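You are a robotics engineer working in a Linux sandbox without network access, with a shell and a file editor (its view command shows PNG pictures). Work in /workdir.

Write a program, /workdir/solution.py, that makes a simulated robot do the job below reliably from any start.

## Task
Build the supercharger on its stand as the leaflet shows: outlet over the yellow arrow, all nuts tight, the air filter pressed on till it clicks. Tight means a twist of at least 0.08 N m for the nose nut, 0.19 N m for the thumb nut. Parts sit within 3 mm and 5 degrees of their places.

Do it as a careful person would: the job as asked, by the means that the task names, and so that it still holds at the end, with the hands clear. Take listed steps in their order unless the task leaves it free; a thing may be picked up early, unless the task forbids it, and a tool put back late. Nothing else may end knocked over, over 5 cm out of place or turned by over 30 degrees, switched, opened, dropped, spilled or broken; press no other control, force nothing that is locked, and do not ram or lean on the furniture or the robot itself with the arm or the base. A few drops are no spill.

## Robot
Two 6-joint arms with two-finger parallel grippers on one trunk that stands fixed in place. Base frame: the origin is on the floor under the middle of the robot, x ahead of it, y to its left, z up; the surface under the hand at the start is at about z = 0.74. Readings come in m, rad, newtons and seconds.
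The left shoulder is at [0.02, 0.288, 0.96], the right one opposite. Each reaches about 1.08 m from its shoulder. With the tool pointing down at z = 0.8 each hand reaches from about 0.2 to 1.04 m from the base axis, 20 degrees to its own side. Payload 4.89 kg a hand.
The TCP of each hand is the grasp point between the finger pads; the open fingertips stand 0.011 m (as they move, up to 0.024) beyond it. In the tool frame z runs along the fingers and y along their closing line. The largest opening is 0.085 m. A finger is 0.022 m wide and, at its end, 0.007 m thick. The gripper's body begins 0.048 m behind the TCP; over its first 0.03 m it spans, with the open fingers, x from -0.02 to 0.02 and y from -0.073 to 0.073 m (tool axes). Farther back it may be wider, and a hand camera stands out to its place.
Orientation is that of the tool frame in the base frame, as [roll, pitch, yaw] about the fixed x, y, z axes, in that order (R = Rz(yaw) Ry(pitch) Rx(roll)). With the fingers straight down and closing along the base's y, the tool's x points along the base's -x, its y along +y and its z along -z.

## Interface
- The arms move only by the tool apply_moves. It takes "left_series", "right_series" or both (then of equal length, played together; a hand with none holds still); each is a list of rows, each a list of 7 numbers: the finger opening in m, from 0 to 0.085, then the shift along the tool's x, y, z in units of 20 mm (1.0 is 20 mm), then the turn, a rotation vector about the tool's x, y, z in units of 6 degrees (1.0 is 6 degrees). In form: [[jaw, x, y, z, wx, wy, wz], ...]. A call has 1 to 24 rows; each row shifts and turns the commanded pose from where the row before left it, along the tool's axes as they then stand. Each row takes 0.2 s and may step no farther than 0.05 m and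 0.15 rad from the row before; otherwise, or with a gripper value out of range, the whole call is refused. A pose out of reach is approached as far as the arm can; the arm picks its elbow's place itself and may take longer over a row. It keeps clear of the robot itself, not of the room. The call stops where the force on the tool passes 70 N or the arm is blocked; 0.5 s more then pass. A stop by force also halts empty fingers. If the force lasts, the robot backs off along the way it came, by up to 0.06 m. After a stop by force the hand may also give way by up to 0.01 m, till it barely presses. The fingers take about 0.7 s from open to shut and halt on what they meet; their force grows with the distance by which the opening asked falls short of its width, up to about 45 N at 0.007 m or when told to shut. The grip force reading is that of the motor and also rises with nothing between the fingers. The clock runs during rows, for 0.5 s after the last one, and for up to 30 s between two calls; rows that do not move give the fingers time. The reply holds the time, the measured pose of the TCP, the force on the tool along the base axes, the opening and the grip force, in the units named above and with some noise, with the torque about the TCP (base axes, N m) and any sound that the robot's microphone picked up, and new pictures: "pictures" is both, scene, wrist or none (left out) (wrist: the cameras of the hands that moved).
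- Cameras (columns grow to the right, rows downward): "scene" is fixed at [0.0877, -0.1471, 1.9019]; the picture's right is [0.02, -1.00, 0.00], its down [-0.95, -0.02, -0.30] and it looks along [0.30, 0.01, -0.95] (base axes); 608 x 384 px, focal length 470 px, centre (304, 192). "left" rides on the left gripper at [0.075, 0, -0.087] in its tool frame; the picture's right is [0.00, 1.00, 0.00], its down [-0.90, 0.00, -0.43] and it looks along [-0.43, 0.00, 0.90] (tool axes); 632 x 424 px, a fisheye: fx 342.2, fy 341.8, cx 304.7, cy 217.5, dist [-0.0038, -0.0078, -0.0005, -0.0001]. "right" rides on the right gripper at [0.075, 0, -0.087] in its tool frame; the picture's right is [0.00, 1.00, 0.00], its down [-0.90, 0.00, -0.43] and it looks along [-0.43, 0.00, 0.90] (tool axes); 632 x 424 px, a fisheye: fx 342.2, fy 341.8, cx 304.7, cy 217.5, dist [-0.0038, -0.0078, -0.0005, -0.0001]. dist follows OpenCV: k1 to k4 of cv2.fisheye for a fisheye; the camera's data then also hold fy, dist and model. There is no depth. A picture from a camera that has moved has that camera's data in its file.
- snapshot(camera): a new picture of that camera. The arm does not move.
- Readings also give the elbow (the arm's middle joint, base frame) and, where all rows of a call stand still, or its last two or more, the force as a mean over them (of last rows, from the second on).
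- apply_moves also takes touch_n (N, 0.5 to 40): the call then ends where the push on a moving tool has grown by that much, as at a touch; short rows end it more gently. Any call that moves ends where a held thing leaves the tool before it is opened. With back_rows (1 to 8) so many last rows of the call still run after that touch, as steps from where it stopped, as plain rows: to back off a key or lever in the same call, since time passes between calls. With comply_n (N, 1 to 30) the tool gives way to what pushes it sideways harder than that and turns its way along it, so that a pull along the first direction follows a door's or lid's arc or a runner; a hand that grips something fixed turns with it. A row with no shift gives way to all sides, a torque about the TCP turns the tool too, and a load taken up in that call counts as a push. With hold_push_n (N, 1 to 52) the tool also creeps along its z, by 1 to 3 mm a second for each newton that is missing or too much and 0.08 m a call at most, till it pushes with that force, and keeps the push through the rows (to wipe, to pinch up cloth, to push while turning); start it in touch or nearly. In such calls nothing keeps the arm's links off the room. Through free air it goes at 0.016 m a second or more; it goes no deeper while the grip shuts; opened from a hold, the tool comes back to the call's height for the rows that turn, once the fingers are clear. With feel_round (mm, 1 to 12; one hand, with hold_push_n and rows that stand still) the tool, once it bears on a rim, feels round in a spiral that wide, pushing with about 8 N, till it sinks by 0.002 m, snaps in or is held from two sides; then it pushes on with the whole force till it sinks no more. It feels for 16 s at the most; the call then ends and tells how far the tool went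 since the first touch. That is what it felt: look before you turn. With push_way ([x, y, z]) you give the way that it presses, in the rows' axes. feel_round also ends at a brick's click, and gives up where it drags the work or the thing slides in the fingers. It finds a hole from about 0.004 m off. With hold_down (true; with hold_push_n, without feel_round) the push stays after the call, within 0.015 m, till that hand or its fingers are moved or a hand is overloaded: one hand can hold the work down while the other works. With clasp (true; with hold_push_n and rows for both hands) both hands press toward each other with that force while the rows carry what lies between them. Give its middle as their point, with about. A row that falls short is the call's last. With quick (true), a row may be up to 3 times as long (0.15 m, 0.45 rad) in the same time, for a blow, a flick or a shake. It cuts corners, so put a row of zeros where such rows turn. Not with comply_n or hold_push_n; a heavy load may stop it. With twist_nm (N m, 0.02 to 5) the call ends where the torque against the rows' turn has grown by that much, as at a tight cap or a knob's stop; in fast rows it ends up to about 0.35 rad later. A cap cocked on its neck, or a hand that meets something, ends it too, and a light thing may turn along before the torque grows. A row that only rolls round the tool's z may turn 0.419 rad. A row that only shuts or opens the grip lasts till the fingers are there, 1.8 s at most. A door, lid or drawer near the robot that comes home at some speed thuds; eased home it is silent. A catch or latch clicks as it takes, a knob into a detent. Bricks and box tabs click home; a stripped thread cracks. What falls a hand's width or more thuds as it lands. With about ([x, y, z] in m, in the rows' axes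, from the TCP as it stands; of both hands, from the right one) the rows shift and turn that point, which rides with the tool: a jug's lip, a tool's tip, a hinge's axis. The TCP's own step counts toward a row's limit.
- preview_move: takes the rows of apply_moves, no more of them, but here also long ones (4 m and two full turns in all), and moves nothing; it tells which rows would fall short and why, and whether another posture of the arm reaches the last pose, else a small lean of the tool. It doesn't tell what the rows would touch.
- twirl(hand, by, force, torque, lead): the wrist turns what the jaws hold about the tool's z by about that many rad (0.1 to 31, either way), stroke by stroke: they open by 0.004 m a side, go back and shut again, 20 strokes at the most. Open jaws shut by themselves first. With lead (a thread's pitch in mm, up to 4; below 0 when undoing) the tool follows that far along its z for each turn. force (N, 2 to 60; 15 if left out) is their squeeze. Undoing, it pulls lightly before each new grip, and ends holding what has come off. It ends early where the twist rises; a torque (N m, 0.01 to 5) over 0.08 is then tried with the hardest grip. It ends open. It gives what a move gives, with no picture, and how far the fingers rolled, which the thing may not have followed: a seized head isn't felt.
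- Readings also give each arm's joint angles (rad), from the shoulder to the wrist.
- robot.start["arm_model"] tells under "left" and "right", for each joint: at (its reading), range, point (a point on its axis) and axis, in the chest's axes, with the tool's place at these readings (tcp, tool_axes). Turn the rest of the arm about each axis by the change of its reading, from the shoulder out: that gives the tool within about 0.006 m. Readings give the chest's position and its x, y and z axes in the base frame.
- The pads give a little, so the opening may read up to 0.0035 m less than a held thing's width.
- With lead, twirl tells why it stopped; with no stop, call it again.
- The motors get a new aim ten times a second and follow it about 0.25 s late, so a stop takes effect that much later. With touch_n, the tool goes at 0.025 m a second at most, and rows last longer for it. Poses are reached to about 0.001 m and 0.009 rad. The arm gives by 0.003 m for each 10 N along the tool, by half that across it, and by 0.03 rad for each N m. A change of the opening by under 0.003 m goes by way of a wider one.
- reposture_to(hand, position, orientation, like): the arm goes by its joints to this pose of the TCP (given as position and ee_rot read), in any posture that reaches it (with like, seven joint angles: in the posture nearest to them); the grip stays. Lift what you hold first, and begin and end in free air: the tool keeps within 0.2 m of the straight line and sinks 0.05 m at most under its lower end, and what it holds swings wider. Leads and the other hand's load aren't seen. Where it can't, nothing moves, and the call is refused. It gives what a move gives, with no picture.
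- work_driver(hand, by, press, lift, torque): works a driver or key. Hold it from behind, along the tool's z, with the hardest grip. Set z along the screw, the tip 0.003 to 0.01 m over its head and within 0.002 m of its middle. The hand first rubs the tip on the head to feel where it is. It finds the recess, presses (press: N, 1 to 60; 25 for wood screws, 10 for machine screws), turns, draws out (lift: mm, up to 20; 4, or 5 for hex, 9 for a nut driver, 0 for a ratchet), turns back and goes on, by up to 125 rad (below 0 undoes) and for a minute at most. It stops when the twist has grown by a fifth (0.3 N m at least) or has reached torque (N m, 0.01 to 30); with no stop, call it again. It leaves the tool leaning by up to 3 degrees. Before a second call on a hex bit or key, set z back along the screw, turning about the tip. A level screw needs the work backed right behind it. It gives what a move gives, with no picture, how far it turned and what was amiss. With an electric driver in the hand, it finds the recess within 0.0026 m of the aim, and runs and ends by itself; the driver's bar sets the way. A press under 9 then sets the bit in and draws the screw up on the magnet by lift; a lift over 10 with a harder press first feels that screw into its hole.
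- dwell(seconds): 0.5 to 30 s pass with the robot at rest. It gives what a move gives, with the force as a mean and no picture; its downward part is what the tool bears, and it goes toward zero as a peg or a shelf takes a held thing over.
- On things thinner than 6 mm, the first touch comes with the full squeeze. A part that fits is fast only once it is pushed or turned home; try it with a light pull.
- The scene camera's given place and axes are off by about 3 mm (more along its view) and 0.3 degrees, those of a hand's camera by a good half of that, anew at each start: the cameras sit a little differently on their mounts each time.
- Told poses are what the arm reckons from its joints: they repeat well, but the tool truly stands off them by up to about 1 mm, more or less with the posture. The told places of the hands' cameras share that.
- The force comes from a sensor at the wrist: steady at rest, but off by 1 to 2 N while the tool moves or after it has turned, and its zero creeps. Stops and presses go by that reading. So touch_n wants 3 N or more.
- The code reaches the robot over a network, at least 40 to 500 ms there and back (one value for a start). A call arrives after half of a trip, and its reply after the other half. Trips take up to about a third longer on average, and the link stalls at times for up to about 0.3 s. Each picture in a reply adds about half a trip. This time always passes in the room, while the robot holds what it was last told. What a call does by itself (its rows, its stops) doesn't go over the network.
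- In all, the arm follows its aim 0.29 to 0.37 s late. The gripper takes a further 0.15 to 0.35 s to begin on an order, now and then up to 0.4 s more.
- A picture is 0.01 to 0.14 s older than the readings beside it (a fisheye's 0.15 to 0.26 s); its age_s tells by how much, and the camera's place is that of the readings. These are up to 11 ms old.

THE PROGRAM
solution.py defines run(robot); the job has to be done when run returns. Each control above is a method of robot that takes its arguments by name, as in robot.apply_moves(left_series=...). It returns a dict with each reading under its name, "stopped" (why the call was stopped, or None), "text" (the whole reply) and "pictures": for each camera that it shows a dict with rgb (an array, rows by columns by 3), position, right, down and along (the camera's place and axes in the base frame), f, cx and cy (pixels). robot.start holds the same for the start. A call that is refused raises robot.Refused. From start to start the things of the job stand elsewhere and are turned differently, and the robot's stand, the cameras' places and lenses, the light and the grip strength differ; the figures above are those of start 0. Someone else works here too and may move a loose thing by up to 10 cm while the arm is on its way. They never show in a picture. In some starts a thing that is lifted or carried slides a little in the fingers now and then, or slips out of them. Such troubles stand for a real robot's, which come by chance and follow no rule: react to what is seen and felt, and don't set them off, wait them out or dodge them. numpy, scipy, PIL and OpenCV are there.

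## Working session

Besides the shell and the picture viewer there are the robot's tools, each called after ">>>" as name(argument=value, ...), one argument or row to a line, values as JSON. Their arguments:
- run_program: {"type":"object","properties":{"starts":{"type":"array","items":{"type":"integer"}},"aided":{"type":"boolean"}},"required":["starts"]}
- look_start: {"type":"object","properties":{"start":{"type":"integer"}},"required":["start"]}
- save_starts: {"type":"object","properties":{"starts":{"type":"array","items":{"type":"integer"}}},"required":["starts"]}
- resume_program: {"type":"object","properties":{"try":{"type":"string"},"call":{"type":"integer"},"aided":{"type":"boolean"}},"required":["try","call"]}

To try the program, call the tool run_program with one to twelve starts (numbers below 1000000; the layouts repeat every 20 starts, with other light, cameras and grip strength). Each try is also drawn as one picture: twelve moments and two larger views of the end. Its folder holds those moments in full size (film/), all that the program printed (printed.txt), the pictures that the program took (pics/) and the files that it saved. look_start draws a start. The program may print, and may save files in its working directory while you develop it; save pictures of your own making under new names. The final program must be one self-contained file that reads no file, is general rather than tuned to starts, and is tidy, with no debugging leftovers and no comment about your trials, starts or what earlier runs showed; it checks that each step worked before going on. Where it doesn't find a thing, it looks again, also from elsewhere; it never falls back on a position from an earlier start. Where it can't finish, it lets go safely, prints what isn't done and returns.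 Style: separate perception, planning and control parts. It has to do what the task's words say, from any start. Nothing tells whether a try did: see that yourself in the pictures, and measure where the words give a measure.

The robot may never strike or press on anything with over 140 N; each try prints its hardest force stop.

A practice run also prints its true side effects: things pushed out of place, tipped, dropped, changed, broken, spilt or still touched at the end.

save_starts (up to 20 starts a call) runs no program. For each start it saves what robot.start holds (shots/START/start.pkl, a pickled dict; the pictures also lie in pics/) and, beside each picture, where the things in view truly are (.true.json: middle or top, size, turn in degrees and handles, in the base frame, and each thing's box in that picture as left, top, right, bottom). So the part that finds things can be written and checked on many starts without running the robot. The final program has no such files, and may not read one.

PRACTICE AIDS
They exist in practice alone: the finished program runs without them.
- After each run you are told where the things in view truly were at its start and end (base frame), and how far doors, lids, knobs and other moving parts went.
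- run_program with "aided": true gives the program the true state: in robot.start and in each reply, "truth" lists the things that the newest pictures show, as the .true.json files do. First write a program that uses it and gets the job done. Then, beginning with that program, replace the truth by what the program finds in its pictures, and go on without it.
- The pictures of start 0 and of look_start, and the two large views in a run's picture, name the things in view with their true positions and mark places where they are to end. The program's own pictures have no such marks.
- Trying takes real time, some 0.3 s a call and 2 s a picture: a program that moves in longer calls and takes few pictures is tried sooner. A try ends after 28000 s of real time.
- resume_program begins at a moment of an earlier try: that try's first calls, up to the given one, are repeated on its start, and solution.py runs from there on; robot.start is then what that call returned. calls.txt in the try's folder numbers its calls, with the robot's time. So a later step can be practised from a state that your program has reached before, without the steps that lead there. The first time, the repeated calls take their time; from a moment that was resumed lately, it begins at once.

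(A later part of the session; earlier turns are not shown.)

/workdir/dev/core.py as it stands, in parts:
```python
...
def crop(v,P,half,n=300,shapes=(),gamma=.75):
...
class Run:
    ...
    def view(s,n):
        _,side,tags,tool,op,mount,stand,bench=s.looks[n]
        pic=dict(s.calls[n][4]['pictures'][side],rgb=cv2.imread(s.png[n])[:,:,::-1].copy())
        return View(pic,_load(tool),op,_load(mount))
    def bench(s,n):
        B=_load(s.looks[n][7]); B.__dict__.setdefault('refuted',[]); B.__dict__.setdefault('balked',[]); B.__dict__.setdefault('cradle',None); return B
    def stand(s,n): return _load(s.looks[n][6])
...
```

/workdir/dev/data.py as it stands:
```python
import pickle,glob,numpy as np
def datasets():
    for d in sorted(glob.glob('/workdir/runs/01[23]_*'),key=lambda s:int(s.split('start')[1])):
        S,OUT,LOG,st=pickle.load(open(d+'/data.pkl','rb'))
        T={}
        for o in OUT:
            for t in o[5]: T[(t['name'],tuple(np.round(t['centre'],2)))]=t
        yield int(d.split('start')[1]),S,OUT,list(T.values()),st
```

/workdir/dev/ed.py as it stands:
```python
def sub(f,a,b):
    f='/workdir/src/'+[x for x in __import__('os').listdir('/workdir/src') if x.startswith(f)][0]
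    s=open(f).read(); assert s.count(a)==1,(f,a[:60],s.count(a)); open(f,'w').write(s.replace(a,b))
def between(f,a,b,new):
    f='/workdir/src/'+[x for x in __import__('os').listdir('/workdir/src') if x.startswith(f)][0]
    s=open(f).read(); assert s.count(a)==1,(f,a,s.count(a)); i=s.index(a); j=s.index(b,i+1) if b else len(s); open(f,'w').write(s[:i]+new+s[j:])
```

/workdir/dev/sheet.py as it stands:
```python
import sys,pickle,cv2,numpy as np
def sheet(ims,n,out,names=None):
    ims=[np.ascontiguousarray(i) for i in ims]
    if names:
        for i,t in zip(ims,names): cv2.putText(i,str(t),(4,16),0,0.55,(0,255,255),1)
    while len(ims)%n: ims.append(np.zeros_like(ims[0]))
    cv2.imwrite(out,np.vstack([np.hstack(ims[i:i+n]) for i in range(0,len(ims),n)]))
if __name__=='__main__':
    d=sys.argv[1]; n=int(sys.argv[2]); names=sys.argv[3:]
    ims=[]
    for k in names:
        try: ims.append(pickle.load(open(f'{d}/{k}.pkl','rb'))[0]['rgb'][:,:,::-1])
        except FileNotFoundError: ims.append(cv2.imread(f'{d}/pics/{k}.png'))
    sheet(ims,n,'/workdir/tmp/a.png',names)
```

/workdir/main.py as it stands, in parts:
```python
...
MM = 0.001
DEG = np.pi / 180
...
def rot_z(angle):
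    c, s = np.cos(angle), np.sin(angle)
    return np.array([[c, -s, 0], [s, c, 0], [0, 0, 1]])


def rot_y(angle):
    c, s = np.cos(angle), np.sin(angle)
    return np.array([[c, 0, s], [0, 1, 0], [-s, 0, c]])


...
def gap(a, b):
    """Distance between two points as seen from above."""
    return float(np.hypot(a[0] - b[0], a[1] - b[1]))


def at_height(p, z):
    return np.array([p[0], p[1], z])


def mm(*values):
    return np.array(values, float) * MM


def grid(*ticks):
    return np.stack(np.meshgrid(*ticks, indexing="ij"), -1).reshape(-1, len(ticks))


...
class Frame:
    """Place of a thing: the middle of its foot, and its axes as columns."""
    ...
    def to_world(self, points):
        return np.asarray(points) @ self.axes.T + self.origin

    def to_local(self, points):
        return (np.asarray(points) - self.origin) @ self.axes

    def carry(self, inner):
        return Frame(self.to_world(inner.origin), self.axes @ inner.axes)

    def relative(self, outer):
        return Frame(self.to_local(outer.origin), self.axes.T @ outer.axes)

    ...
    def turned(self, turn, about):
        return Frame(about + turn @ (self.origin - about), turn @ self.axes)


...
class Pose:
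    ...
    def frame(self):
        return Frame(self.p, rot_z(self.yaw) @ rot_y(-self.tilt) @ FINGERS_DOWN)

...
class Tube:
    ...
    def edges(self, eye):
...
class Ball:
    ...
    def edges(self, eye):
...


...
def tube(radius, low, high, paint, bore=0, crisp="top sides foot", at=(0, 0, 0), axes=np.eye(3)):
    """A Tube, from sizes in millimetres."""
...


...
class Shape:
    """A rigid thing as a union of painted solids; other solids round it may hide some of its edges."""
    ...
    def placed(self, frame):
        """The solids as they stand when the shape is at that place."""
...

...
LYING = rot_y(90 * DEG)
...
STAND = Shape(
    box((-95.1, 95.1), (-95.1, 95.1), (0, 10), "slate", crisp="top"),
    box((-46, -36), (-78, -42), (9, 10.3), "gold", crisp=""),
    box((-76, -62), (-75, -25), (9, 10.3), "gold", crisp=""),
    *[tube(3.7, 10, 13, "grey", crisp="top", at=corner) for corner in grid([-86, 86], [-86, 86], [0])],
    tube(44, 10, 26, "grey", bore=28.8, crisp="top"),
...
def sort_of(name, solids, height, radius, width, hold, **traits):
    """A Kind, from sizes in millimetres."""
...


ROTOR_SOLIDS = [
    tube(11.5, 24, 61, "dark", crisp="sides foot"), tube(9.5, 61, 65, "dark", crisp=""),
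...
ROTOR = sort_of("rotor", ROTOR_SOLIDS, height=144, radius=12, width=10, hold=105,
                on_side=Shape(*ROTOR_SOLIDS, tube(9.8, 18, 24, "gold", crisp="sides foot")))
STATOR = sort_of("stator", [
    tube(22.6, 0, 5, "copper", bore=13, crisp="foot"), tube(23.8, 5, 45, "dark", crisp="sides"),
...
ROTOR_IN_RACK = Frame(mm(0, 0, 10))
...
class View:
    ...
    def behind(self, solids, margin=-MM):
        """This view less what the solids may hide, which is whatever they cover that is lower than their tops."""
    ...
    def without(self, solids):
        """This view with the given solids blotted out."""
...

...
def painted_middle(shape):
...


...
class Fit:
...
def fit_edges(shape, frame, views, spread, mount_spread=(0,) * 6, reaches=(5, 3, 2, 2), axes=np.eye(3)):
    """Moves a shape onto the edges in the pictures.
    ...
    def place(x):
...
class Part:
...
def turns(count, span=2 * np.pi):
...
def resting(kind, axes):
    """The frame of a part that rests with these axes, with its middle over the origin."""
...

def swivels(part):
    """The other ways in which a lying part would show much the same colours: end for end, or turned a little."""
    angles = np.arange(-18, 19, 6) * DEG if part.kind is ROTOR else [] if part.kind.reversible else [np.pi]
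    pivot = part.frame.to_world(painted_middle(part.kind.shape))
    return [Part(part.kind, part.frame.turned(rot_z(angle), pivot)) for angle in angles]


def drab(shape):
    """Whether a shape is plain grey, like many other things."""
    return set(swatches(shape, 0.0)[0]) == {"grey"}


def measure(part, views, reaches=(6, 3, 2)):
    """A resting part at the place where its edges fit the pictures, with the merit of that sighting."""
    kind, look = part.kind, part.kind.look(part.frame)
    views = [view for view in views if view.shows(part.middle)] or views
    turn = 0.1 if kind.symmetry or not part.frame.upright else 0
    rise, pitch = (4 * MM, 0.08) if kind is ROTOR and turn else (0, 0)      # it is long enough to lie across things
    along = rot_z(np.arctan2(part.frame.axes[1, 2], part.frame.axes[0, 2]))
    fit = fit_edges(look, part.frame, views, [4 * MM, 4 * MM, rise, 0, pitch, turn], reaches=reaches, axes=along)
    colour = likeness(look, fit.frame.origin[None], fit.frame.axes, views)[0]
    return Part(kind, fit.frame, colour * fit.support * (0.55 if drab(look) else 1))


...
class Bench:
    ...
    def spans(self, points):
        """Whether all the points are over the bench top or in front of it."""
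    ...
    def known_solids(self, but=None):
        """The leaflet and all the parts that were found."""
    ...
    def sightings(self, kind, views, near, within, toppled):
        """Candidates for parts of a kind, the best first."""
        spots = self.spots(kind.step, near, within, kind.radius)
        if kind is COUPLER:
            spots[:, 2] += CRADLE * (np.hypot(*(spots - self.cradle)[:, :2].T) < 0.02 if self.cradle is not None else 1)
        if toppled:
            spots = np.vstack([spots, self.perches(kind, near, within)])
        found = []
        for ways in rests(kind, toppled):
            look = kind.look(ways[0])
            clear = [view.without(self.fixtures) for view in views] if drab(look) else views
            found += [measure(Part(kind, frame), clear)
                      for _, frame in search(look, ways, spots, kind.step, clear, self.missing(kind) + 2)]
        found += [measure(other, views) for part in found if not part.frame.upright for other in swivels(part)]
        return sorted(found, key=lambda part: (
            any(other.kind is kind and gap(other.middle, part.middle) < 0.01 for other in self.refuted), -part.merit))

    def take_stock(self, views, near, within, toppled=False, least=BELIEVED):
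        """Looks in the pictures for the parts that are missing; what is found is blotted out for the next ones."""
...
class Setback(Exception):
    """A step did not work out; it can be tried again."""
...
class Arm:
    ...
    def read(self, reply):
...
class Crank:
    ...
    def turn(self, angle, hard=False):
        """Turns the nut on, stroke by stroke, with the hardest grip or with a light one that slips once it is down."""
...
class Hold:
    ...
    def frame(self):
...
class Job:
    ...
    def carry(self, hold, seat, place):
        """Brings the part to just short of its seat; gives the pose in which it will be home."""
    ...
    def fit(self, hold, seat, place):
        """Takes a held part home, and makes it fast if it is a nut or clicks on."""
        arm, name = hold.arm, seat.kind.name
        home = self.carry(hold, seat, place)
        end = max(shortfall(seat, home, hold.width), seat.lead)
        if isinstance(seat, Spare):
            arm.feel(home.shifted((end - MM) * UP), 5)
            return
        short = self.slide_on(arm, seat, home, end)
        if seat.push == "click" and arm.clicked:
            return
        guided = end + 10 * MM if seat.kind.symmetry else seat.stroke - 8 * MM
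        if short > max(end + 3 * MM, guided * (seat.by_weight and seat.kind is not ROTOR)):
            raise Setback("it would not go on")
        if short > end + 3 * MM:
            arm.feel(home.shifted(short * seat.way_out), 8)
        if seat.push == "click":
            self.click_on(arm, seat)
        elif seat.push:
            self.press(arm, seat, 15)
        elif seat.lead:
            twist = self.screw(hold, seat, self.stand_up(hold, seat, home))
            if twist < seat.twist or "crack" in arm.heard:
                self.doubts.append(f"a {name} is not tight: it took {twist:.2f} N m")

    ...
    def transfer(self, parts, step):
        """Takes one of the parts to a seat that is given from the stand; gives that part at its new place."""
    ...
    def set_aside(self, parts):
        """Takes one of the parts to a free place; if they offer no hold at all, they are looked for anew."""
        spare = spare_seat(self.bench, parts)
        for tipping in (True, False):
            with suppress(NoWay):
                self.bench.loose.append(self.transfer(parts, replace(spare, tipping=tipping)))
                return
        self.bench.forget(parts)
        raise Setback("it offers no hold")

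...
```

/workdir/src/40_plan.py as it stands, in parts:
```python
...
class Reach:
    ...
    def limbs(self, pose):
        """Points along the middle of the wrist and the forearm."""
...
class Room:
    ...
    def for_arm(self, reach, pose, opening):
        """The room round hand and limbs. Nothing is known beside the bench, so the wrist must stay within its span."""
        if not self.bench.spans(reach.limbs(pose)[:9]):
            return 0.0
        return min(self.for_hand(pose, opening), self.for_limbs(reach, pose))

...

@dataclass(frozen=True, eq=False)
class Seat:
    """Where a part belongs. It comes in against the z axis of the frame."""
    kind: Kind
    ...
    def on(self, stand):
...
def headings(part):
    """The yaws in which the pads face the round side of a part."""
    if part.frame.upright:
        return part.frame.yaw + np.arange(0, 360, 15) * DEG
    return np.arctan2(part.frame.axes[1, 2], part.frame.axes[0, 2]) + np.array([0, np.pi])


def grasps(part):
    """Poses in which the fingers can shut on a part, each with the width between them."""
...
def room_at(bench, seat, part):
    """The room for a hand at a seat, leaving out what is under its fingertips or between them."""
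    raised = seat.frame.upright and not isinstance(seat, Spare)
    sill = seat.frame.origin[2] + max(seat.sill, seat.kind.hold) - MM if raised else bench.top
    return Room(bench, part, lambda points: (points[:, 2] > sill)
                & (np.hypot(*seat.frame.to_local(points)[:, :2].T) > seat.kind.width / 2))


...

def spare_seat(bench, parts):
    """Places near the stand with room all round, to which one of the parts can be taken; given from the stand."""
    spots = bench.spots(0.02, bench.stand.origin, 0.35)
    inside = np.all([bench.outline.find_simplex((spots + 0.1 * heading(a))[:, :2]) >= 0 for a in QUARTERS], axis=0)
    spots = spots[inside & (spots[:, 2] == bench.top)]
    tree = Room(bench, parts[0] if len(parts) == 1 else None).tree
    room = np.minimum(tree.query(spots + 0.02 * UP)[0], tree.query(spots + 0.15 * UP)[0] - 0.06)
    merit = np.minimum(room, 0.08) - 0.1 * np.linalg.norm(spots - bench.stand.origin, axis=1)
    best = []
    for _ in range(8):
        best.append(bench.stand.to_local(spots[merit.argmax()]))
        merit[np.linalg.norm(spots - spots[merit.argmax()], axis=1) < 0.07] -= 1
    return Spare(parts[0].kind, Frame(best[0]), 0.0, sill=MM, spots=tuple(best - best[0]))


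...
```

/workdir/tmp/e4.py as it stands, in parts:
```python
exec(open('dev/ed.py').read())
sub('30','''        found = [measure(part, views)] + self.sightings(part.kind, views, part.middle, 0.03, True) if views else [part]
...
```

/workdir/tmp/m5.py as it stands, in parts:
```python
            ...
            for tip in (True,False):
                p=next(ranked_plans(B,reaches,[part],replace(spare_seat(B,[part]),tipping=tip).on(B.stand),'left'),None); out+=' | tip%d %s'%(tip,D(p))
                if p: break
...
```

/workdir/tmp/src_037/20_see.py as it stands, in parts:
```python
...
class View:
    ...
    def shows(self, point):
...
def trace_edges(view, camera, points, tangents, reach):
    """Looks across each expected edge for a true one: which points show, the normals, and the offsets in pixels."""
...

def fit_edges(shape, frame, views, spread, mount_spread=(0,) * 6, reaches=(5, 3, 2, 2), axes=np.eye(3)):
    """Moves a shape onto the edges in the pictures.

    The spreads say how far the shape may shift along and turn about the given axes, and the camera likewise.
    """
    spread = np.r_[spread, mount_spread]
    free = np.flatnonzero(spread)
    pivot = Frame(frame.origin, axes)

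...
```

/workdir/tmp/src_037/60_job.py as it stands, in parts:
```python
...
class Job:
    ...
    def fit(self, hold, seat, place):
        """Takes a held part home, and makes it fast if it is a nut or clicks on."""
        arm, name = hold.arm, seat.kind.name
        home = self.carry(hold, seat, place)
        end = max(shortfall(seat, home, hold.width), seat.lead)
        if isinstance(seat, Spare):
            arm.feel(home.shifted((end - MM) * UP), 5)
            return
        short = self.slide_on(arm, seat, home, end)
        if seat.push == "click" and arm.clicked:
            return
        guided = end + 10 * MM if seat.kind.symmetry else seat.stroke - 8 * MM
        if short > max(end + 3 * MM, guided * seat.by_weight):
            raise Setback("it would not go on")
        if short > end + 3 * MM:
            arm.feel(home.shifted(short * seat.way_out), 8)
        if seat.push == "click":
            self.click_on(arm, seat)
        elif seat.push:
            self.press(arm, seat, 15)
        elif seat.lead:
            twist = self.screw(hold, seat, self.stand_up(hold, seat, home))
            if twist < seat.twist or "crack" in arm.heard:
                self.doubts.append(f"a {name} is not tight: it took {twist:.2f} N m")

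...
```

```bash
cd /workdir && python3 - <<'EOF'
exec(open('dev/ed.py').read())
sub('60','''guided * (seat.by_weight and seat.kind is not ROTOR)):''','''guided * seat.by_weight):''')
sub('60','''        spare = spare_seat(self.bench, parts)
        for tipping in (True, False):
            with suppress(NoWay):
                self.bench.loose.append(self.transfer(parts, replace(spare, tipping=tipping)))
                return
''','''        spare = spare_seat(self.bench, parts)
        for seat in (rack_seat(self.bench) if spare.kind is ROTOR else replace(spare, tipping=True), spare):
            with suppress(NoWay):
                self.bench.loose.append(self.transfer(parts, seat))
                return
''')
sub('40','''@dataclass(frozen=True, eq=False)
class Spare(Seat):
''','''class Socket(Seat):
    """The hole in the rack, where a fallen rotor is stood up again."""

    def holds(self, part):
        return [(0.0, *grasp) for grasp in grasps(part)]


@dataclass(frozen=True, eq=False)
class Spare(Seat):
''')
sub('40','''    raised = seat.frame.upright and not isinstance(seat, Spare)
''','''    raised = seat.frame.upright and not isinstance(seat, (Socket, Spare))
''')
sub('40','''def spare_seat(bench, parts):
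''','''def rack_seat(bench):
    """The rotor's place in the rack, given from the stand."""
    if not bench.rack:
        raise Setback("the rack is not to be seen")
    return Socket(ROTOR, bench.stand.relative(bench.rack.carry(ROTOR_IN_RACK)), 12 * MM)


def spare_seat(bench, parts):
''')
sub('40','''        """The room round hand and limbs. Nothing is known beside the bench, so the wrist must stay within its span."""
        if not self.bench.spans(reach.limbs(pose)[:9]):
            return 0.0
''','''        """The room round hand and limbs; none if the wrist is beside the bench or by the other arm's resting place."""
        wrist = reach.limbs(pose)[:9]
        if not self.bench.spans(wrist) or (wrist[:, 1] * np.sign(reach.base[1])).min() < -0.28:
            return 0.0
''')
between('30','def swivels(part):','def drab(shape):','''def swivels(part):
    """The other ways in which a lying part would show much the same colours: end for end, or turned a little."""
    if part.kind is ROTOR:      # it is long enough to lie with its shaft on something
        core, along = part.frame.to_world(mm(0, 0, 42)), bearing_of(part.frame)
        return [Part(ROTOR, resting(ROTOR, LYING).turned(rot_y(-rise), ROTOR_CORE))]
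    pivot = part.frame.to_world(painted_middle(part.kind.shape))
    return [Part(part.kind, part.frame.turned(rot_z(np.pi), pivot))] * (not part.kind.reversible)


''')
between('30','def swivels(part):','def drab(shape):','''def lie(frame):
    """The way in which the axis of a lying part points."""
    return np.arctan2(frame.axes[1, 2], frame.axes[0, 2])


def swivels(part):
    """Other ways in which a lying part shows much the same colours: end for end, or for the rotor, off a little."""
    kind, way = part.kind, lie(part.frame)
    if kind is ROTOR:
        core = part.frame.to_world(mm(0, 0, 42))
        axes = [rot_z(way + turn) @ rot_y(90 * DEG - rise) for turn, rise, _ in grid(range(-18, 19, 6), [0, 9], [0]) * DEG]
        return [Part(kind, Frame(core - 42 * MM * some[:, 2], some)) for some in axes]
    pivot = part.frame.to_world(painted_middle(kind.shape))
    return [] if kind.reversible else [Part(kind, part.frame.turned(rot_z(np.pi), pivot))]


''')
sub('30','''        axes = [rot_z(way + turn) @ rot_y(90 * DEG - rise) for turn, rise, _ in grid(range(-18, 19, 6), [0, 9], [0]) * DEG]
''','''        axes = [rot_z(way + turn * DEG) @ rot_y((90 - rise) * DEG) for turn in range(-18, 19, 6) for rise in (0, 9)]
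''')
sub('30','''    along = rot_z(np.arctan2(part.frame.axes[1, 2], part.frame.axes[0, 2]))
    fit = fit_edges(look, part.frame, views, [4 * MM, 4 * MM, rise, 0, pitch, turn], reaches=reaches, axes=along)
''','''    spread = [4 * MM, 4 * MM, rise, 0, pitch, turn]
    fit = fit_edges(look, part.frame, views, spread, reaches=reaches, axes=rot_z(lie(part.frame)))
''')
sub('40','''np.arctan2(part.frame.axes[1, 2], part.frame.axes[0, 2]) + np.array([0, np.pi])''','''lie(part.frame) + np.array([0, np.pi])''')
s=open('tmp/m5.py').read()
s=s.replace("replace(spare_seat(B,[part]),tipping=tip).on(B.stand)","(rack_seat(B) if tip else spare_seat(B,[part])).on(B.stand)")
open('tmp/m5.py','w').write(s)
EOF
cat > tmp/n3.py <<'EOF'
exec(open('dev/core.py').read())
for run in ('039_start10','039_start16','039_start4'):
    R=Run(run); ns=[n for n in sorted(R.looks) if 'look_for' in R.looks[n][2] and 'look_round' in R.looks[n][2] and 'inspect' not in R.looks[n][2]][:8]
    for a in range(0,len(ns)-1,2):
        B=R.bench(ns[a]); vs=[R.view(n) for n in ns[a:a+2]]; B.refuted=[]
        t=[t for n in range(ns[a],ns[a]+3) for t in (R.calls[n][4].get('truth') or []) if t['name']=='rotor'][:1]
        B.loose=[p for p in B.loose if p.kind is not ROTOR]; base=list(B.loose); t0=time.time()
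        B.take_stock(vs,at_height(B.stand.origin,B.top),.2,True,B.PLAIN); f1=[p for p in B.loose if p.kind is ROTOR]
        B.loose=list(base); vv=[v.without(B.known_solids()).behind(B.fixtures) for v in vs]; f2=B.sightings(ROTOR,vv,B.stand.origin,.1,True)[:1]
        D=lambda ps:[('%s p%.0f m%.2f'%((p.middle-t[0]['centre'])*1e3 if t else p.middle,np.arcsin(p.frame.axes[2,2])/DEG,p.merit)) for p in ps]
        print(run,ns[a],t and t[0]['tilt'],D(f1),D(f2),'%.0fs'%(time.time()-t0))
EOF
python3 tmp/m5.py | cut -c1-200 & python3 tmp/n3.py > tmp/o1; wait; cat tmp/o1
```

```text
036_start83 0 4  DIRECT None | tip1 None | tip0 None 3s
036_start83 1 71  DIRECT None | tip1 None | tip0 None 4s
036_start83 2 28  DIRECT None | tip1 None | tip0 5.9 r tilt 0>-3 w23 DIRECT None | tip1 2.7 r tilt 39>-51 w23 DIRECT 1.5 l tilt 0>0 w10 3s
036_start83 3 10  DIRECT None | tip1 None | tip0 8.0 r tilt 16>19 w23 DIRECT None | tip1 2.8 r tilt -39>51 w23 DIRECT 1.5 l tilt 0>0 w10 3s
036_start83 4 19  DIRECT None | tip1 None | tip0 3.3 l tilt 0>0 w23 DIRECT None | tip1 3.5 l tilt 39>-51 w23 DIRECT 1.5 l tilt 0>0 w10 1s
036_start83 5 73  DIRECT None | tip1 None | tip0 3.4 l tilt 15>15 w23 DIRECT None | tip1 3.4 l tilt 39>-51 w23 DIRECT 1.5 l tilt 0>0 w10 1s
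036_start99 0 55  DIRECT None | tip1 None | tip0 6.2 r tilt 0>-3 w23 DIRECT None | tip1 5.1 l tilt 39>-51 w23 DIRECT 1.5 l tilt 8>8 w10 1s
036_start99 1 83  DIRECT None | tip1 None | tip0 8.8 r tilt -16>-19 w23 DIRECT None | tip1 5.1 l tilt 39>-51 w23 DIRECT 1.5 l tilt 8>8 w10 2s
036_start99 2 15  DIRECT None | tip1 None | tip0 7.7 l tilt 0>3 w23 DIRECT None | tip1 None | tip0 1.2 r tilt 0>0 w23 DIRECT None | tip1 None | tip0 1.1 r tilt 0>0 w23 3s
036_start99 3 44  DIRECT None | tip1 None | tip0 7.5 l tilt 34>31 w10 DIRECT None | tip1 5.1 l tilt 39>-51 w23 DIRECT 1.5 l tilt 8>8 w10 2s
036_start99 4 14  DIRECT None | tip1 None | tip0 4.7 l tilt 16>16 w23 DIRECT None | tip1 None | tip0 1.2 r tilt 0>0 w23 DIRECT None | tip1 None | tip0 1.1 r tilt 0>0 w23 1s
036_start99 5 75  DIRECT None | tip1 None | tip0 3.5 l tilt 15>15 w23 DIRECT None | tip1 5.2 l tilt 39>-51 w23 DIRECT 1.5 l tilt 8>8 w10 1s
036_start86 0 22  DIRECT None | tip1 None | tip0 6.4 r tilt 0>3 w23 DIRECT None | tip1 3.7 l tilt 39>-51 w23 DIRECT 1.3 l tilt 0>0 w10 3s
036_start86 1 33  DIRECT None | tip1 None | tip0 6.1 r tilt 0>-3 w23 DIRECT None | tip1 3.9 l tilt -39>51 w23 DIRECT 1.3 l tilt 0>0 w10 3s
036_start86 2 53  DIRECT None | tip1 None | tip0 5.2 r tilt 0>3 w23 DIRECT None | tip1 3.7 l tilt 39>-51 w23 DIRECT 1.3 l tilt 0>0 w10 2s
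036_start86 3 13  DIRECT None | tip1 None | tip0 7.7 r tilt 0>3 w23 DIRECT None | tip1 3.8 l tilt -39>51 w23 DIRECT 1.3 l tilt 0>0 w10 5s
036_start86 4 40  DIRECT None | tip1 None | tip0 1.9 l tilt 0>-0 w23 DIRECT None | tip1 3.8 l tilt -39>51 w23 DIRECT 1.3 l tilt 0>0 w10 1s
036_start86 5 80  DIRECT None | tip1 None | tip0 1.1 l tilt 0>0 w23 DIRECT None | tip1 4.0 l tilt -39>51 w23 DIRECT 1.3 l tilt 0>0 w10 1s
039_start10 111 81 [] ['[ -2.53 -93.88  12.36] p8 m0.16'] 9s
039_start10 132 81 [] ['[ -30.52 -130.32  -14.15] p-2 m0.11'] 8s
039_start10 139 81 [] ['[ -29.38 -132.31   -3.71] p-1 m0.20'] 8s
039_start10 160 81 [] ['[-14.14  10.9  -10.04] p1 m0.18'] 7s
039_start16 66 81 [] ['[-11.68   6.3   -1.22] p10 m0.25'] 8s
039_start16 87 81 [] ['[-70.59 -50.33 -10.36] p-1 m0.12'] 7s
039_start16 94 81 [] ['[-48.1  -88.65   6.28] p-3 m0.25'] 7s
039_start16 115 81 [] ['[-82.27 -53.22   9.57] p13 m0.09'] 7s
039_start4 64 97 [] ['[28.31 69.75 -4.74] p-3 m0.19'] 6s
039_start4 85 97 ['[-1.55 -0.16  1.07] p-4 m0.14'] ['[15.57 47.81 14.25] p13 m0.22'] 6s
039_start4 92 97 ['[-4.16  3.19 -5.24] p-6 m0.11'] ['[28.96 48.07 12.05] p2 m0.26'] 6s
039_start4 132 90 [] ['[-184.23  208.37   27.69] p-2 m0.19'] 7s
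```

```bash
cd /workdir && cat > tmp/n4.py <<'EOF'
exec(open('dev/core.py').read())
ims=[]
for run in ('039_start10','039_start16'):
    R=Run(run); ns=[n for n in sorted(R.looks) if 'look_for' in R.looks[n][2] and 'look_round' in R.looks[n][2] and 'inspect' not in R.looks[n][2]][:4]
    for n in ns:
        B=R.bench(n); v=R.view(n); t=[t for t in (R.calls[n][4].get('truth') or []) if t['name']=='rotor'][0]; print(run,n,t['centre'],t['yaw'],t['tilt'],B.stand.origin)
        ims.append(crop(v,np.array(t['centre']),.1,380))
cv2.imwrite('tmp/a.png',np.vstack([np.hstack(ims[i:i+4]) for i in range(0,len(ims),4)]))
EOF
rm -f tmp/a.png; python3 tmp/n4.py; sed -n '/^class View/,/^def trace_edges/p' src/20_see.py
```

```text
039_start10 111 [0.674, 0.093, 0.769] -163.0 81 [0.64 0.05 0.74]
039_start10 113 [0.674, 0.093, 0.769] -163.0 81 [0.64 0.05 0.74]
039_start10 132 [0.674, 0.093, 0.769] -163.0 81 [0.64 0.05 0.74]
039_start10 134 [0.674, 0.093, 0.769] -163.0 81 [0.64 0.05 0.74]
039_start16 66 [0.521, -0.053, 0.769] -64.0 81 [ 0.49 -0.1   0.74]
039_start16 68 [0.521, -0.053, 0.769] -64.0 81 [ 0.49 -0.1   0.74]
039_start16 87 [0.521, -0.053, 0.769] -64.0 81 [ 0.49 -0.1   0.74]
039_start16 89 [0.521, -0.053, 0.769] -64.0 81 [ 0.49 -0.1   0.74]
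class View:
    """One picture with its camera; a hand's picture also knows the hand that is in it."""

    def __init__(self, picture, tool=None, opening=None, mount=Frame()):
        self.picture, self.tool = picture, tool
        self.camera = told_camera(picture).carry(mount)
        self.paints = {name: (255 * image).astype(np.uint8) for name, image in paint_maps(picture["rgb"]).items()}
        self.tones = cv2.GaussianBlur((picture["rgb"].astype(np.float32) / 255) ** 1.2, (0, 0), 0.8)
        self.sight = np.full(picture["rgb"].shape[:2], 2, np.float32)      # how far down from the eye each pixel sees
        if tool:
            self.sight[-20:] = 0
            self.sight = self.without(fingers(round(opening / MM)).placed(tool)).sight

    @property
    def eye(self):
        return self.camera.origin

    def project(self, points, camera=None):
        q = (camera or self.camera).to_local(points)
        lens = self.picture
        if lens.get("model") == "fisheye":
            off_axis = np.hypot(q[..., 0], q[..., 1]) + 1e-12
            angle = np.arctan2(off_axis, q[..., 2])
            scale = angle * np.polyval([*lens["dist"][::-1], 1], np.minimum(angle, 1.5) ** 2) / off_axis
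        else:
            scale = 1 / np.maximum(q[..., 2], 1e-6)
        centre = [lens["cx"] - 0.5, lens["cy"] - 0.5]
        return q[..., :2] * scale[..., None] * [lens["f"], lens.get("fy", lens["f"])] + centre

    @staticmethod
    def sample(image, pixels):
        """The image between its pixels, and zero outside it."""
        table = pixels.reshape(-1, pixels.shape[-2], 2).astype(np.float32)
        values = np.concatenate([cv2.remap(image, table[i:i + 30000], None, cv2.INTER_LINEAR)
                                 for i in range(0, len(table), 30000)])
        return values.reshape(pixels.shape[:-1] + image.shape[2:])

    def paint(self, name, pixels):
        return self.sample(self.paints[name], pixels) / 255

    def remounted(self, mount):
        view = copy(self)
        view.camera = told_camera(self.picture).carry(mount)
        return view

    def behind(self, solids, margin=-MM):
        """This view less what the solids may hide, which is whatever they cover that is lower than their tops."""
        sight = np.full_like(self.sight, 2)
        for hull in sorted((solid.frame.to_world(solid.hull) for solid in solids), key=lambda hull: hull[:, 2].max()):
            outline = cv2.convexHull(self.project(hull).astype(np.int32))
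            cv2.fillConvexPoly(sight, outline, max(0, self.eye[2] - hull[:, 2].max() - margin))
        view = copy(self)
        view.sight = np.minimum(self.sight, cv2.erode(sight, np.ones((7, 7))))
        return view

    def without(self, solids):
        """This view with the given solids blotted out."""
        return self.behind(solids, np.inf)

    def frames(self, points):
        """Which points lie within the picture's borders."""
        pixels = self.project(points)
        return ((pixels > 0) & (pixels < self.sight.shape[::-1])).all(-1)

    def sees(self, pixels, heights):
        return self.sample(self.sight, pixels) > self.eye[2] - heights

    def shows(self, point):
        return self.sees(self.project(point[None]), point[2])[0]


@lru_cache(maxsize=None)
def swatches(shape, slack):
    """For each paint, points on the shape; and points just beside it. All come with their normals.

    A second word after a paint marks a feature that is judged by itself. Bare steel is not judged.
    """
    extent = max(np.ptp(solid.bounds, axis=0).max() for solid in shape.solids)
    step = max(extent / 60, 0.8 * MM)
    skin, skin_normals, paints = shape.shell(step)
    halo, halo_normals, _ = shape.shell(1.5 * step, 3.5 * MM + extent / 50 + slack)
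    shuffled = np.random.default_rng(0).permutation
    patches = {}
    for paint in sorted(set(paints) - {"steel"}):
        chosen = shuffled(np.flatnonzero(paints == paint))
        patches[paint] = skin[chosen], skin_normals[chosen]
    corners = np.vstack([solid.frame.to_world(solid.hull) for solid in shape.solids])
    chosen = shuffled(np.flatnonzero((halo_normals @ corners.T).max(1) < (halo_normals * halo).sum(1) + extent / 20))
    return patches, (halo[chosen], halo_normals[chosen])


def likeness(shape, origins, axes, views, count=200, slack=0.0):
    """For each place, how far the pictures show the shape's paints on it and not beside it (1 at best).

    With slack, a place that is off by about that much still does well. Glossy black faces
    that are seen aslant mirror what is round them, so they count for little.
    """
    patches, halo = swatches(shape, slack)

    def mean_paint(points, normals, paints, weigh, unseen):
        points, normals = points @ axes.T, normals @ axes.T
        total, weight = np.zeros((len(paints), len(origins))), np.zeros(len(origins))
        for view in views:
            near = view.frames(origins + points.mean(0))
            if near.any():
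                placed = origins[near, None] + points
                pixels = view.project(placed)
                share = weigh(unit(view.eye - origins[near] - points.mean(0)) @ normals.T)
                share *= view.sees(pixels, placed[..., 2]) / (share.sum(1, keepdims=True) + 1e-9)
                share *= share.sum(1, keepdims=True)
                weight[near] += share.sum(1)
                total[:, near] += [(share * (view.paint(paint.split()[0], pixels) - unseen)).sum(1) for paint in paints]
        return unseen + total / np.maximum(weight, min(0.15 * len(views), 0.6))

    contrast = np.vstack([mean_paint(points[:count], normals[:count], [paint],
                                     lambda facing: facing.clip(0) ** (3 if paint == "black" else 1), 0)
                          for paint, (points, normals) in patches.items()])
    if count > GLANCE and "bench" not in patches:
        contrast -= mean_paint(halo[0][:2 * count], halo[1][:2 * count], list(patches),
                               lambda facing: np.exp(-(facing / 0.25) ** 2), 1)
    contrast = contrast.clip(0)
    return contrast.mean(0) if slack else (contrast.mean(0) + contrast.min(0)) / 2


def painted_middle(shape):
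    return np.mean([points.mean(0) for points, _ in swatches(shape, 0.0)[0].values()], axis=0)


def climb(shape, frame, views, step, turn):
    """Slides and turns a place on the level to where the likeness is greatest."""
    around = grid(np.arange(-2, 3), np.arange(-2, 3), [0]) / 2
    middle = painted_middle(shape)
    for scale, slack in ((1, step / 2), (1, 0.0), (0.5, 0.0), (0.5, 0.0), (0.2, 0.0)):
        turned = [frame.turned(rot_z(a), frame.to_world(middle)) for a in {0, -turn * scale, turn * scale}]
        scores = np.array([likeness(shape, f.origin + around * step * scale, f.axes, views, 150, slack)
                           for f in turned])
        which, where = np.unravel_index(scores.argmax(), scores.shape)
        frame = turned[which].shifted(around[where] * step * scale)
    return float(scores.max()), frame


def search(shape, rests, spots, step, views, most):
    """The likeliest places of a shape that rests in one of the given ways on one of the spots."""
    if not len(spots) or not views:
        return []
    scores = np.ones((len(rests), len(spots)))
    for count, keep in ((GLANCE, scores.size), (30, 8000), (120, 400))[2 * (scores.size <= 400):]:
        chosen = scores >= max(0.08, np.sort(scores, axis=None)[-min(keep, scores.size)])
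        scores[:] = 0
        for row, rest, short in zip(scores, rests, chosen):
            short = np.flatnonzero(short)
            for some in (short[i:i + 2000] for i in range(0, len(short), 2000)):
                row[some] = likeness(shape, spots[some] + rest.origin, rest.axes, views, count, step / 2)
    found = []
    while len(found) < most and scores.max() > 0.08:
        which, where = np.unravel_index(scores.argmax(), scores.shape)
        score, frame = climb(shape, rests[which].shifted(spots[where]), views, step, 6 * DEG * (len(rests) > 1))
        if len(rests) > 1:
            turned = [rest.shifted(frame.carry(rests[which].inverse).origin) for rest in rests]
            best = max(turned, key=lambda f: likeness(shape, f.origin[None], f.axes, views, 100, step / 2)[0])
            score, frame = max((score, frame), climb(shape, best, views, step / 2, 6 * DEG), key=lambda item: item[0])
        found.append((score, frame))
        scores[:, np.linalg.norm(spots - spots[where], axis=1) < 3 * step] = 0
    return sorted(found, key=lambda item: -item[0])


def trace_edges(view, camera, points, tangents, reach):
```

View /workdir/tmp/a.png

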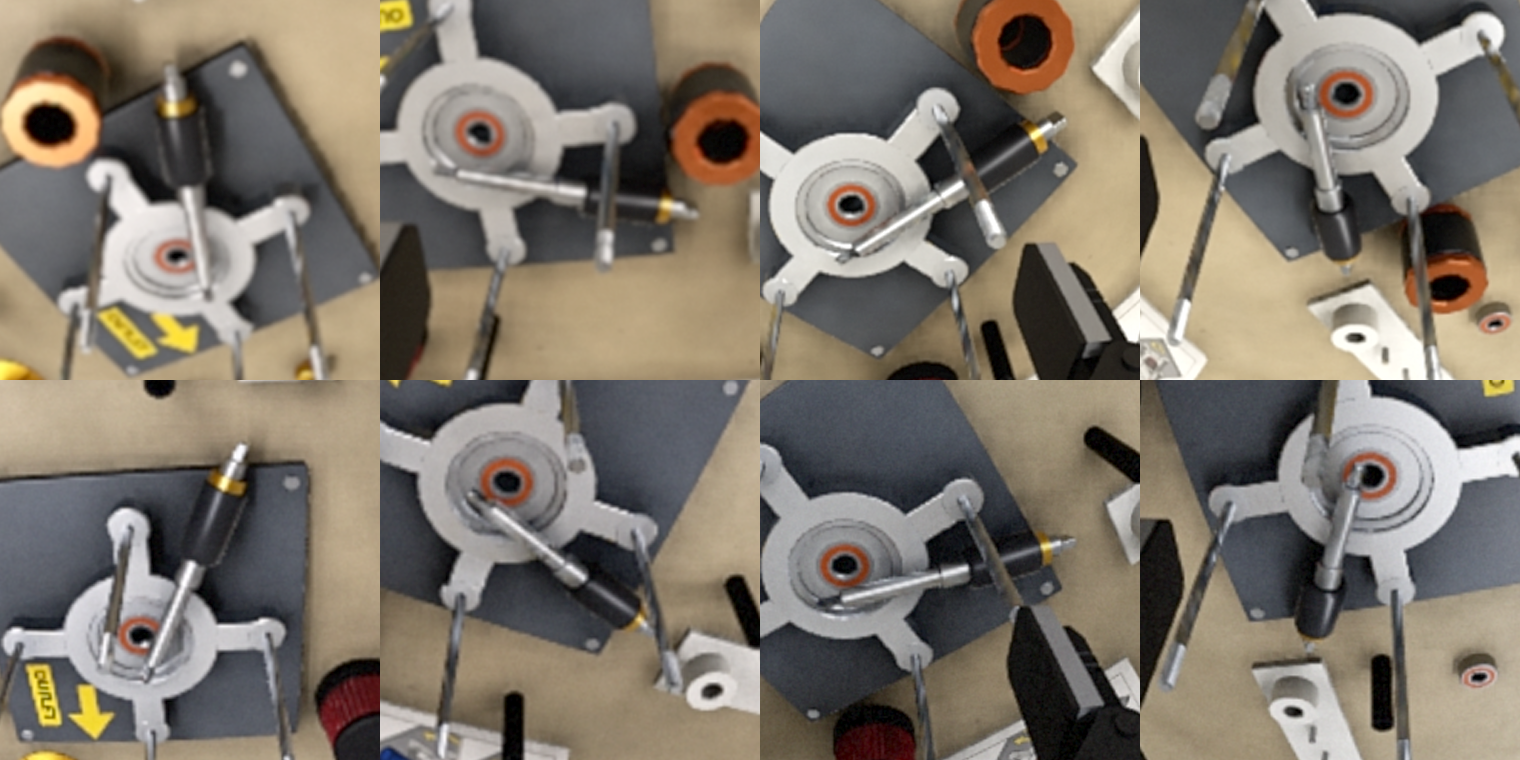

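```bash
cd /workdir && cp -r src tmp/src_b && python3 - <<'EOF'
exec(open('dev/ed.py').read())
between('10','ROTOR_SOLIDS = [','STATOR = sort_of','''ROTOR_SHAFT = [tube(7, 65, 79.3, "steel"), tube(4.9, 0, 132, "steel", crisp="top sides"), tube(2.8, 132, 144, "steel")]
ROTOR = sort_of("rotor", [
    tube(11.5, 24, 61, "dark", crisp="sides foot"), tube(9.5, 61, 65, "dark", crisp=""), *ROTOR_SHAFT],
    height=144, radius=12, width=10, hold=105,
    on_side=Shape(tube(9.8, 18, 24, "gold", crisp="sides foot"), tube(11.5, 24, 61, "steel", crisp="sides foot"),
                  tube(9.5, 61, 65, "steel", crisp=""), *ROTOR_SHAFT))
''')
between('30','def swivels(part):','def drab(shape):','''def swivels(part, views):
    """Other ways in which a lying part shows the same colours: end for end, or for the rotor, any way round its ring."""
    kind, look = part.kind, part.kind.look(part.frame)
    painted = painted_middle(look)
    pivot = part.frame.to_world(painted)
    if kind is not ROTOR:
        return [] if kind.reversible else [Part(kind, part.frame.turned(rot_z(np.pi), pivot))]
    near = sorted(views, key=lambda view: (not view.shows(pivot), np.linalg.norm(view.eye - pivot)))[:2]
    axes = [turn.axes @ rot_y((90 - rise) * DEG) for turn in turns(90) for rise in (0, 9)]
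    frames = [Frame(pivot - some @ painted, some) for some in axes]
    return [Part(kind, frame) for frame in heapq.nlargest(4, frames, lambda frame: edge_share(look, frame, near, 3))]


''')
sub('30','''for other in swivels(part)]''','''for other in swivels(part, views)]''')
sub('30','''        found += [measure(other, views) for part in found if not part.frame.upright for other in swivels(part, views)]''','''        found += [measure(other, views) for part in found if not part.frame.upright for other in swivels(part, views)]''')
sub('20','''def fit_edges(shape''','''def edge_share(shape, frame, views, reach):
    """The share of a shape's edges that the pictures show within so many pixels of where they should be."""
    found = []
    for view in views:
        points, tangents = shape.edges(frame.to_local(view.eye))
        shown, _, _, miss = trace_edges(view, view.camera, frame.to_world(points), tangents @ frame.axes.T, reach)
        found += list(np.isfinite(miss[shown]))
    return sum(found) / max(len(found), 20)


def fit_edges(shape''')
EOF
sed -n '/^def trace_edges/,/^def edge_share/p' src/20_see.py
cat > tmp/n3.py <<'EOF'
exec(open('dev/core.py').read())
for run in sys.argv[1:]:
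    R=Run(run); ns=[n for n in sorted(R.looks) if 'look_for' in R.looks[n][2] and 'look_round' in R.looks[n][2] and 'inspect' not in R.looks[n][2]][:8]
    for a in range(0,len(ns)-1,2):
        B=R.bench(ns[a]); vs=[R.view(n) for n in ns[a:a+2]]; B.refuted=[]
        t=[t for n in range(ns[a],ns[a]+3) for t in (R.calls[n][4].get('truth') or []) if t['name']=='rotor'][:1]
        B.loose=[p for p in B.loose if p.kind is not ROTOR]; base=list(B.loose); t0=time.time()
        near=at_height(np.array(t[0]['centre']),B.top)+[.03,.02,0]
        vv=[v.without(B.known_solids()).behind(B.fixtures) for v in vs]
        f1=B.sightings(ROTOR,[v.without(STAND.placed(B.stand)[1:]) for v in vv],near,.2,True)[:1]; f1=[measure(p,vv,(2,)) for p in f1]; t1=time.time()
        f2=B.sightings(ROTOR,vv,B.stand.origin,.075,True); f2=f2[:1]+[p for p in f2 if gap(p.middle,f2[0].middle)>.015][:1]
        D=lambda ps:[('%s p%.0f m%.2f'%(((p.middle-t[0]['centre'])*1e3).round(),np.arcsin(p.frame.axes[2,2])/DEG,p.merit)) for p in ps]
        print(run,ns[a],t and t[0]['tilt'],D(f1),D(f2),'%.0fs %.0fs'%(t1-t0,time.time()-t1),flush=True)
EOF
python3 tmp/n3.py 039_start10 039_start7 039_start13 > tmp/o2 & python3 tmp/n3.py 039_start16 039_start4 039_start1 > tmp/o1; wait; cat tmp/o1 tmp/o2
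```

```text
def trace_edges(view, camera, points, tangents, reach):
    """Looks across each expected edge for a true one: which points show, the normals, and the offsets in pixels."""
    pixels = view.project(points, camera)
    normals = unit(view.project(points + 0.1 * MM * tangents, camera) - pixels)[:, ::-1] * [1, -1]
    offsets = np.arange(-reach - 1, reach + 1.01, 0.5)
    across = pixels[:, None] + offsets[:, None] * normals[:, None]
    profile = view.sample(view.tones, across)
    slope = np.linalg.norm((profile[:, 2:] - profile[:, :-2]) / (profile.mean(1, keepdims=True) + 0.08), axis=-1)
    before, here, after = slope[:, :-2], slope[:, 1:-1], slope[:, 2:]
    merit = (here >= before) * (here > after) * (here > 0.042) * np.sqrt(here) * np.exp(-(offsets[2:-2] / reach) ** 2)
    best = np.arange(len(points)), merit.argmax(1)
    finer = 0.25 * (after - before)[best] / np.maximum((2 * here - before - after)[best], 1e-6)
    miss = np.where(merit[best] > 0, offsets[2:-2][best[1]] + finer, np.nan)
    return view.sees(across, points[:, 2:]).all(1), pixels, normals, miss


@dataclass(frozen=True)
class Fit:
    frame: Frame
    mount: Frame       # how the camera sits off its told place
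    support: float     # share of the expected edges that the pictures show


def edge_share(shape, frame, views, reach):
039_start16 66 81 ['[ 3.  3. -4.] p13 m0.22'] ['[-53. -78.   3.] p-0 m0.48', '[ -51. -106.   -8.] p-1 m0.36'] 8s 8s
039_start16 87 81 ['[ -17. -137.   -8.] p7 m0.41'] ['[-92. -81. -19.] p-2 m0.36', '[ -14. -135.  -12.] p3 m0.31'] 10s 8s
039_start16 94 81 ['[ -27. -137.   -8.] p-6 m0.24'] ['[-59. -77.   5.] p5 m0.48', '[ -33. -133.    5.] p0 m0.36'] 10s 8s
039_start16 115 81 ['[ -26. -149.   -4.] p3 m0.32'] ['[-49. -99.   3.] p3 m0.39', '[-57. -66.   1.] p-0 m0.37'] 9s 8s
039_start4 64 97 ['[ 2. -1. -3.] p3 m0.31'] ['[39. 98. 11.] p-0 m0.43', '[81.  7.  5.] p-3 m0.31'] 8s 8s
039_start4 85 97 ['[ -5.   1. -13.] p-6 m0.12'] ['[ -5. -32.  -2.] p6 m0.38', '[51. 46.  0.] p2 m0.31'] 9s 10s
039_start4 92 97 ['[33. -1.  3.] p-4 m0.08'] ['[-14. -43.  12.] p-6 m0.39', '[38. 41. 28.] p11 m0.34'] 8s 8s
039_start4 132 90 ['[ 0. -0. -2.] p-0 m0.58'] ['[-190.  212.   26.] p9 m0.36', '[-226.  216.   37.] p16 m0.36'] 10s 10s
039_start1 98 90 ['[23. 93.  9.] p0 m0.10'] ['[14. 44. 14.] p-4 m0.44', '[ -6. -22.  15.] p1 m0.29'] 8s 8s
039_start1 173 90 ['[ 1.  0. -1.] p-0 m0.52'] ['[-155.  261.   23.] p1 m0.42', '[-150.  289.   27.] p11 m0.39'] 8s 8s
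039_start10 111 81 ['[-1. -1.  0.] p9 m0.32'] ['[-26. -76.   3.] p11 m0.47', '[-39. -64.   1.] p9 m0.44'] 8s 8s
039_start10 132 81 ['[ 1.  1. -1.] p9 m0.38'] ['[-59. -65.  12.] p-1 m0.34', '[-58. -81.  -3.] p-2 m0.31'] 8s 7s
039_start10 139 81 ['[ -21. -127.  -24.] p-17 m0.17'] ['[ -52. -119.    5.] p4 m0.35', '[-105.  -67.   -0.] p1 m0.29'] 8s 9s
039_start10 160 81 ['[ -24. -138.  -12.] p3 m0.18'] ['[-52. -70.  -6.] p1 m0.38', '[-61. -51.   1.] p12 m0.36'] 8s 8s
039_start7 65 95 ['[-28.  -7.  -7.] p13 m0.35'] ['[-21. -50.  -3.] p8 m0.44', '[-19.  -4. -10.] p2 m0.33'] 10s 8s
039_start7 86 95 ['[ 14. -95. -12.] p-3 m0.29'] ['[-13. -19.  -9.] p2 m0.40', '[-24.   0.  -7.] p2 m0.32'] 8s 8s
039_start7 102 95 ['[-58. -16. -14.] p-3 m0.14'] ['[-19. -62.  -7.] p9 m0.35', '[-16.  -9. -13.] p5 m0.32'] 8s 8s
039_start7 128 95 ['[-80. -30. -11.] p1 m0.15'] ['[-14.  -8.  -6.] p12 m0.31', '[-65. -15. -15.] p-1 m0.23'] 9s 8s
039_start13 58 92 ['[-0. -1. -1.] p-2 m0.69'] ['[ -21. -200.    5.] p-1 m0.41', '[ -36. -168.   22.] p3 m0.36'] 9s 8s
039_start13 124 89 ['[-124.   31.    9.] p-2 m0.14'] ['[  65. -276.   27.] p5 m0.45', '[  -1. -303.   27.] p-3 m0.34'] 8s 8s
```

```bash
cd /workdir && cp tmp/src_b/10_kit.py src/10_kit.py && python3 - <<'EOF'
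exec(open('dev/ed.py').read())
between('30','def swivels(part, views):','def drab(shape):','''def swivels(part, views):
    """Other ways in which a lying part shows the same colours: end for end, or for the rotor, any way round its ring."""
    kind, look = part.kind, part.kind.look(part.frame)
    painted = mm(0, 0, 21) if kind is ROTOR else painted_middle(look)
    pivot = part.frame.to_world(painted)
    if kind is not ROTOR:
        return [] if kind.reversible else [Part(kind, part.frame.turned(rot_z(np.pi), pivot))]
    near = sorted(views, key=lambda view: (not view.shows(pivot), np.linalg.norm(view.eye - pivot)))[:2]
    axes = [turn.axes @ rot_y((90 - rise) * DEG) for turn in turns(90) for rise in (0, 9)]
    frames = [Frame(pivot - some @ painted, some) for some in axes]
    return [Part(kind, frame) for frame in heapq.nlargest(5, frames, lambda frame: edge_share(look, frame, near, 3))]


''')
s=open('tmp/n3.py').read()
s=s.replace("f2=B.sightings(ROTOR,vv,","f2=B.sightings(ROTOR,[v.without(STAND.placed(B.stand)[1:3]) for v in vv],")
open('tmp/n3.py','w').write(s)
EOF
python3 tmp/n3.py 039_start10 039_start7 039_start13 > tmp/o2 & python3 tmp/n3.py 039_start16 039_start4 039_start1 > tmp/o1; wait; cat tmp/o1 tmp/o2
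```

```text
039_start16 66 81 ['[-18.  12.  -7.] p1 m0.22'] ['[ 1.  0. -1.] p10 m0.28', '[-14.  10.   3.] p10 m0.21'] 9s 9s
039_start16 87 81 ['[10. -2. -5.] p4 m0.23'] ['[ 1.  0. -0.] p9 m0.27', '[-47. -75.  12.] p9 m0.06'] 8s 9s
039_start16 94 81 ['[ -17. -137.   -9.] p-0 m0.11'] ['[-48. -91.  -2.] p-3 m0.21', '[-61. -83.   9.] p2 m0.19'] 9s 9s
039_start16 115 81 ['[-0. -0. -0.] p10 m0.30'] ['[-0. -0. -0.] p9 m0.29', '[ 19.  -3. -11.] p2 m0.17'] 8s 10s
039_start4 64 97 ['[ 17.  46. -10.] p-2 m0.13'] ['[59. 16. 14.] p5 m0.14', '[21. 64.  4.] p-5 m0.04'] 9s 8s
039_start4 85 97 ['[-8.  3.  3.] p-4 m0.23'] ['[-0. -0.  1.] p-1 m0.18', '[64. 16.  3.] p0 m0.14'] 10s 9s
039_start4 92 97 ['[13. -5. 11.] p4 m0.17'] ['[ 2. -1.  1.] p-1 m0.35', '[49. 17.  7.] p6 m0.19'] 10s 10s
039_start4 132 90 ['[ 0. -0. -1.] p0 m0.61'] ['[-180.  202.   22.] p-0 m0.18', '[-206.  209.   23.] p-7 m0.08'] 12s 10s
039_start1 98 90 ['[10. -6. -4.] p-5 m0.15'] ['[ 2. -5.  5.] p1 m0.14', '[62. 16.  5.] p2 m0.11'] 10s 9s
039_start1 173 90 ['[ 1.  0. -0.] p1 m0.52'] ['[-159.  277.    9.] p1 m0.06', '[-106.  296.   21.] p-3 m0.04'] 9s 10s
039_start10 111 81 ['[ -0.   1. -15.] p-4 m0.17'] ['[16. -2. -8.] p-5 m0.21', '[-16.   5.   1.] p5 m0.21'] 9s 8s
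039_start10 132 81 ['[-19.  13.  -1.] p8 m0.07'] ['[ 1.  1. -1.] p9 m0.27', '[-15.   8.  -6.] p1 m0.09'] 8s 9s
039_start10 139 81 ['[-5. 54.  1.] p-0 m0.07'] ['[-2.  2. -8.] p-1 m0.37', '[-17.  -1.   7.] p4 m0.12'] 8s 9s
039_start10 160 81 ['[-0.  0. -5.] p2 m0.15'] ['[ 1. -0. -0.] p8 m0.22', '[-13.  10. -11.] p-1 m0.16'] 11s 10s
039_start7 65 95 ['[ 29. -38.   9.] p-4 m0.06'] ['[-6. -6. 20.] p5 m0.35', '[ 68.  38. -10.] p1 m0.08'] 9s 8s
039_start7 86 95 ['[ 15. -94. -12.] p7 m0.07'] ['[ 0. -1.  3.] p-3 m0.42', '[-10. -18. -12.] p5 m0.08'] 10s 9s
039_start7 102 95 ['[ 17. -76. -20.] p4 m0.15'] ['[-0. -1.  3.] p-2 m0.34', '[-31.  -5. -15.] p-6 m0.21'] 10s 11s
039_start7 128 95 ['[ 13. -89. -17.] p9 m0.05'] ['[-0. -0.  3.] p-3 m0.41', '[68. 38. -8.] p2 m0.07'] 12s 11s
039_start13 58 92 ['[-0. -1. -1.] p-2 m0.48'] ['[ -19. -187.   32.] p8 m0.13', '[  -2. -205.   24.] p-1 m0.05'] 9s 10s
039_start13 124 89 ['[ 1.  1. -2.] p0 m0.80'] ['[  60. -290.   33.] p6 m0.13', '[  -1. -300.   38.] p6 m0.06'] 12s 11s
```

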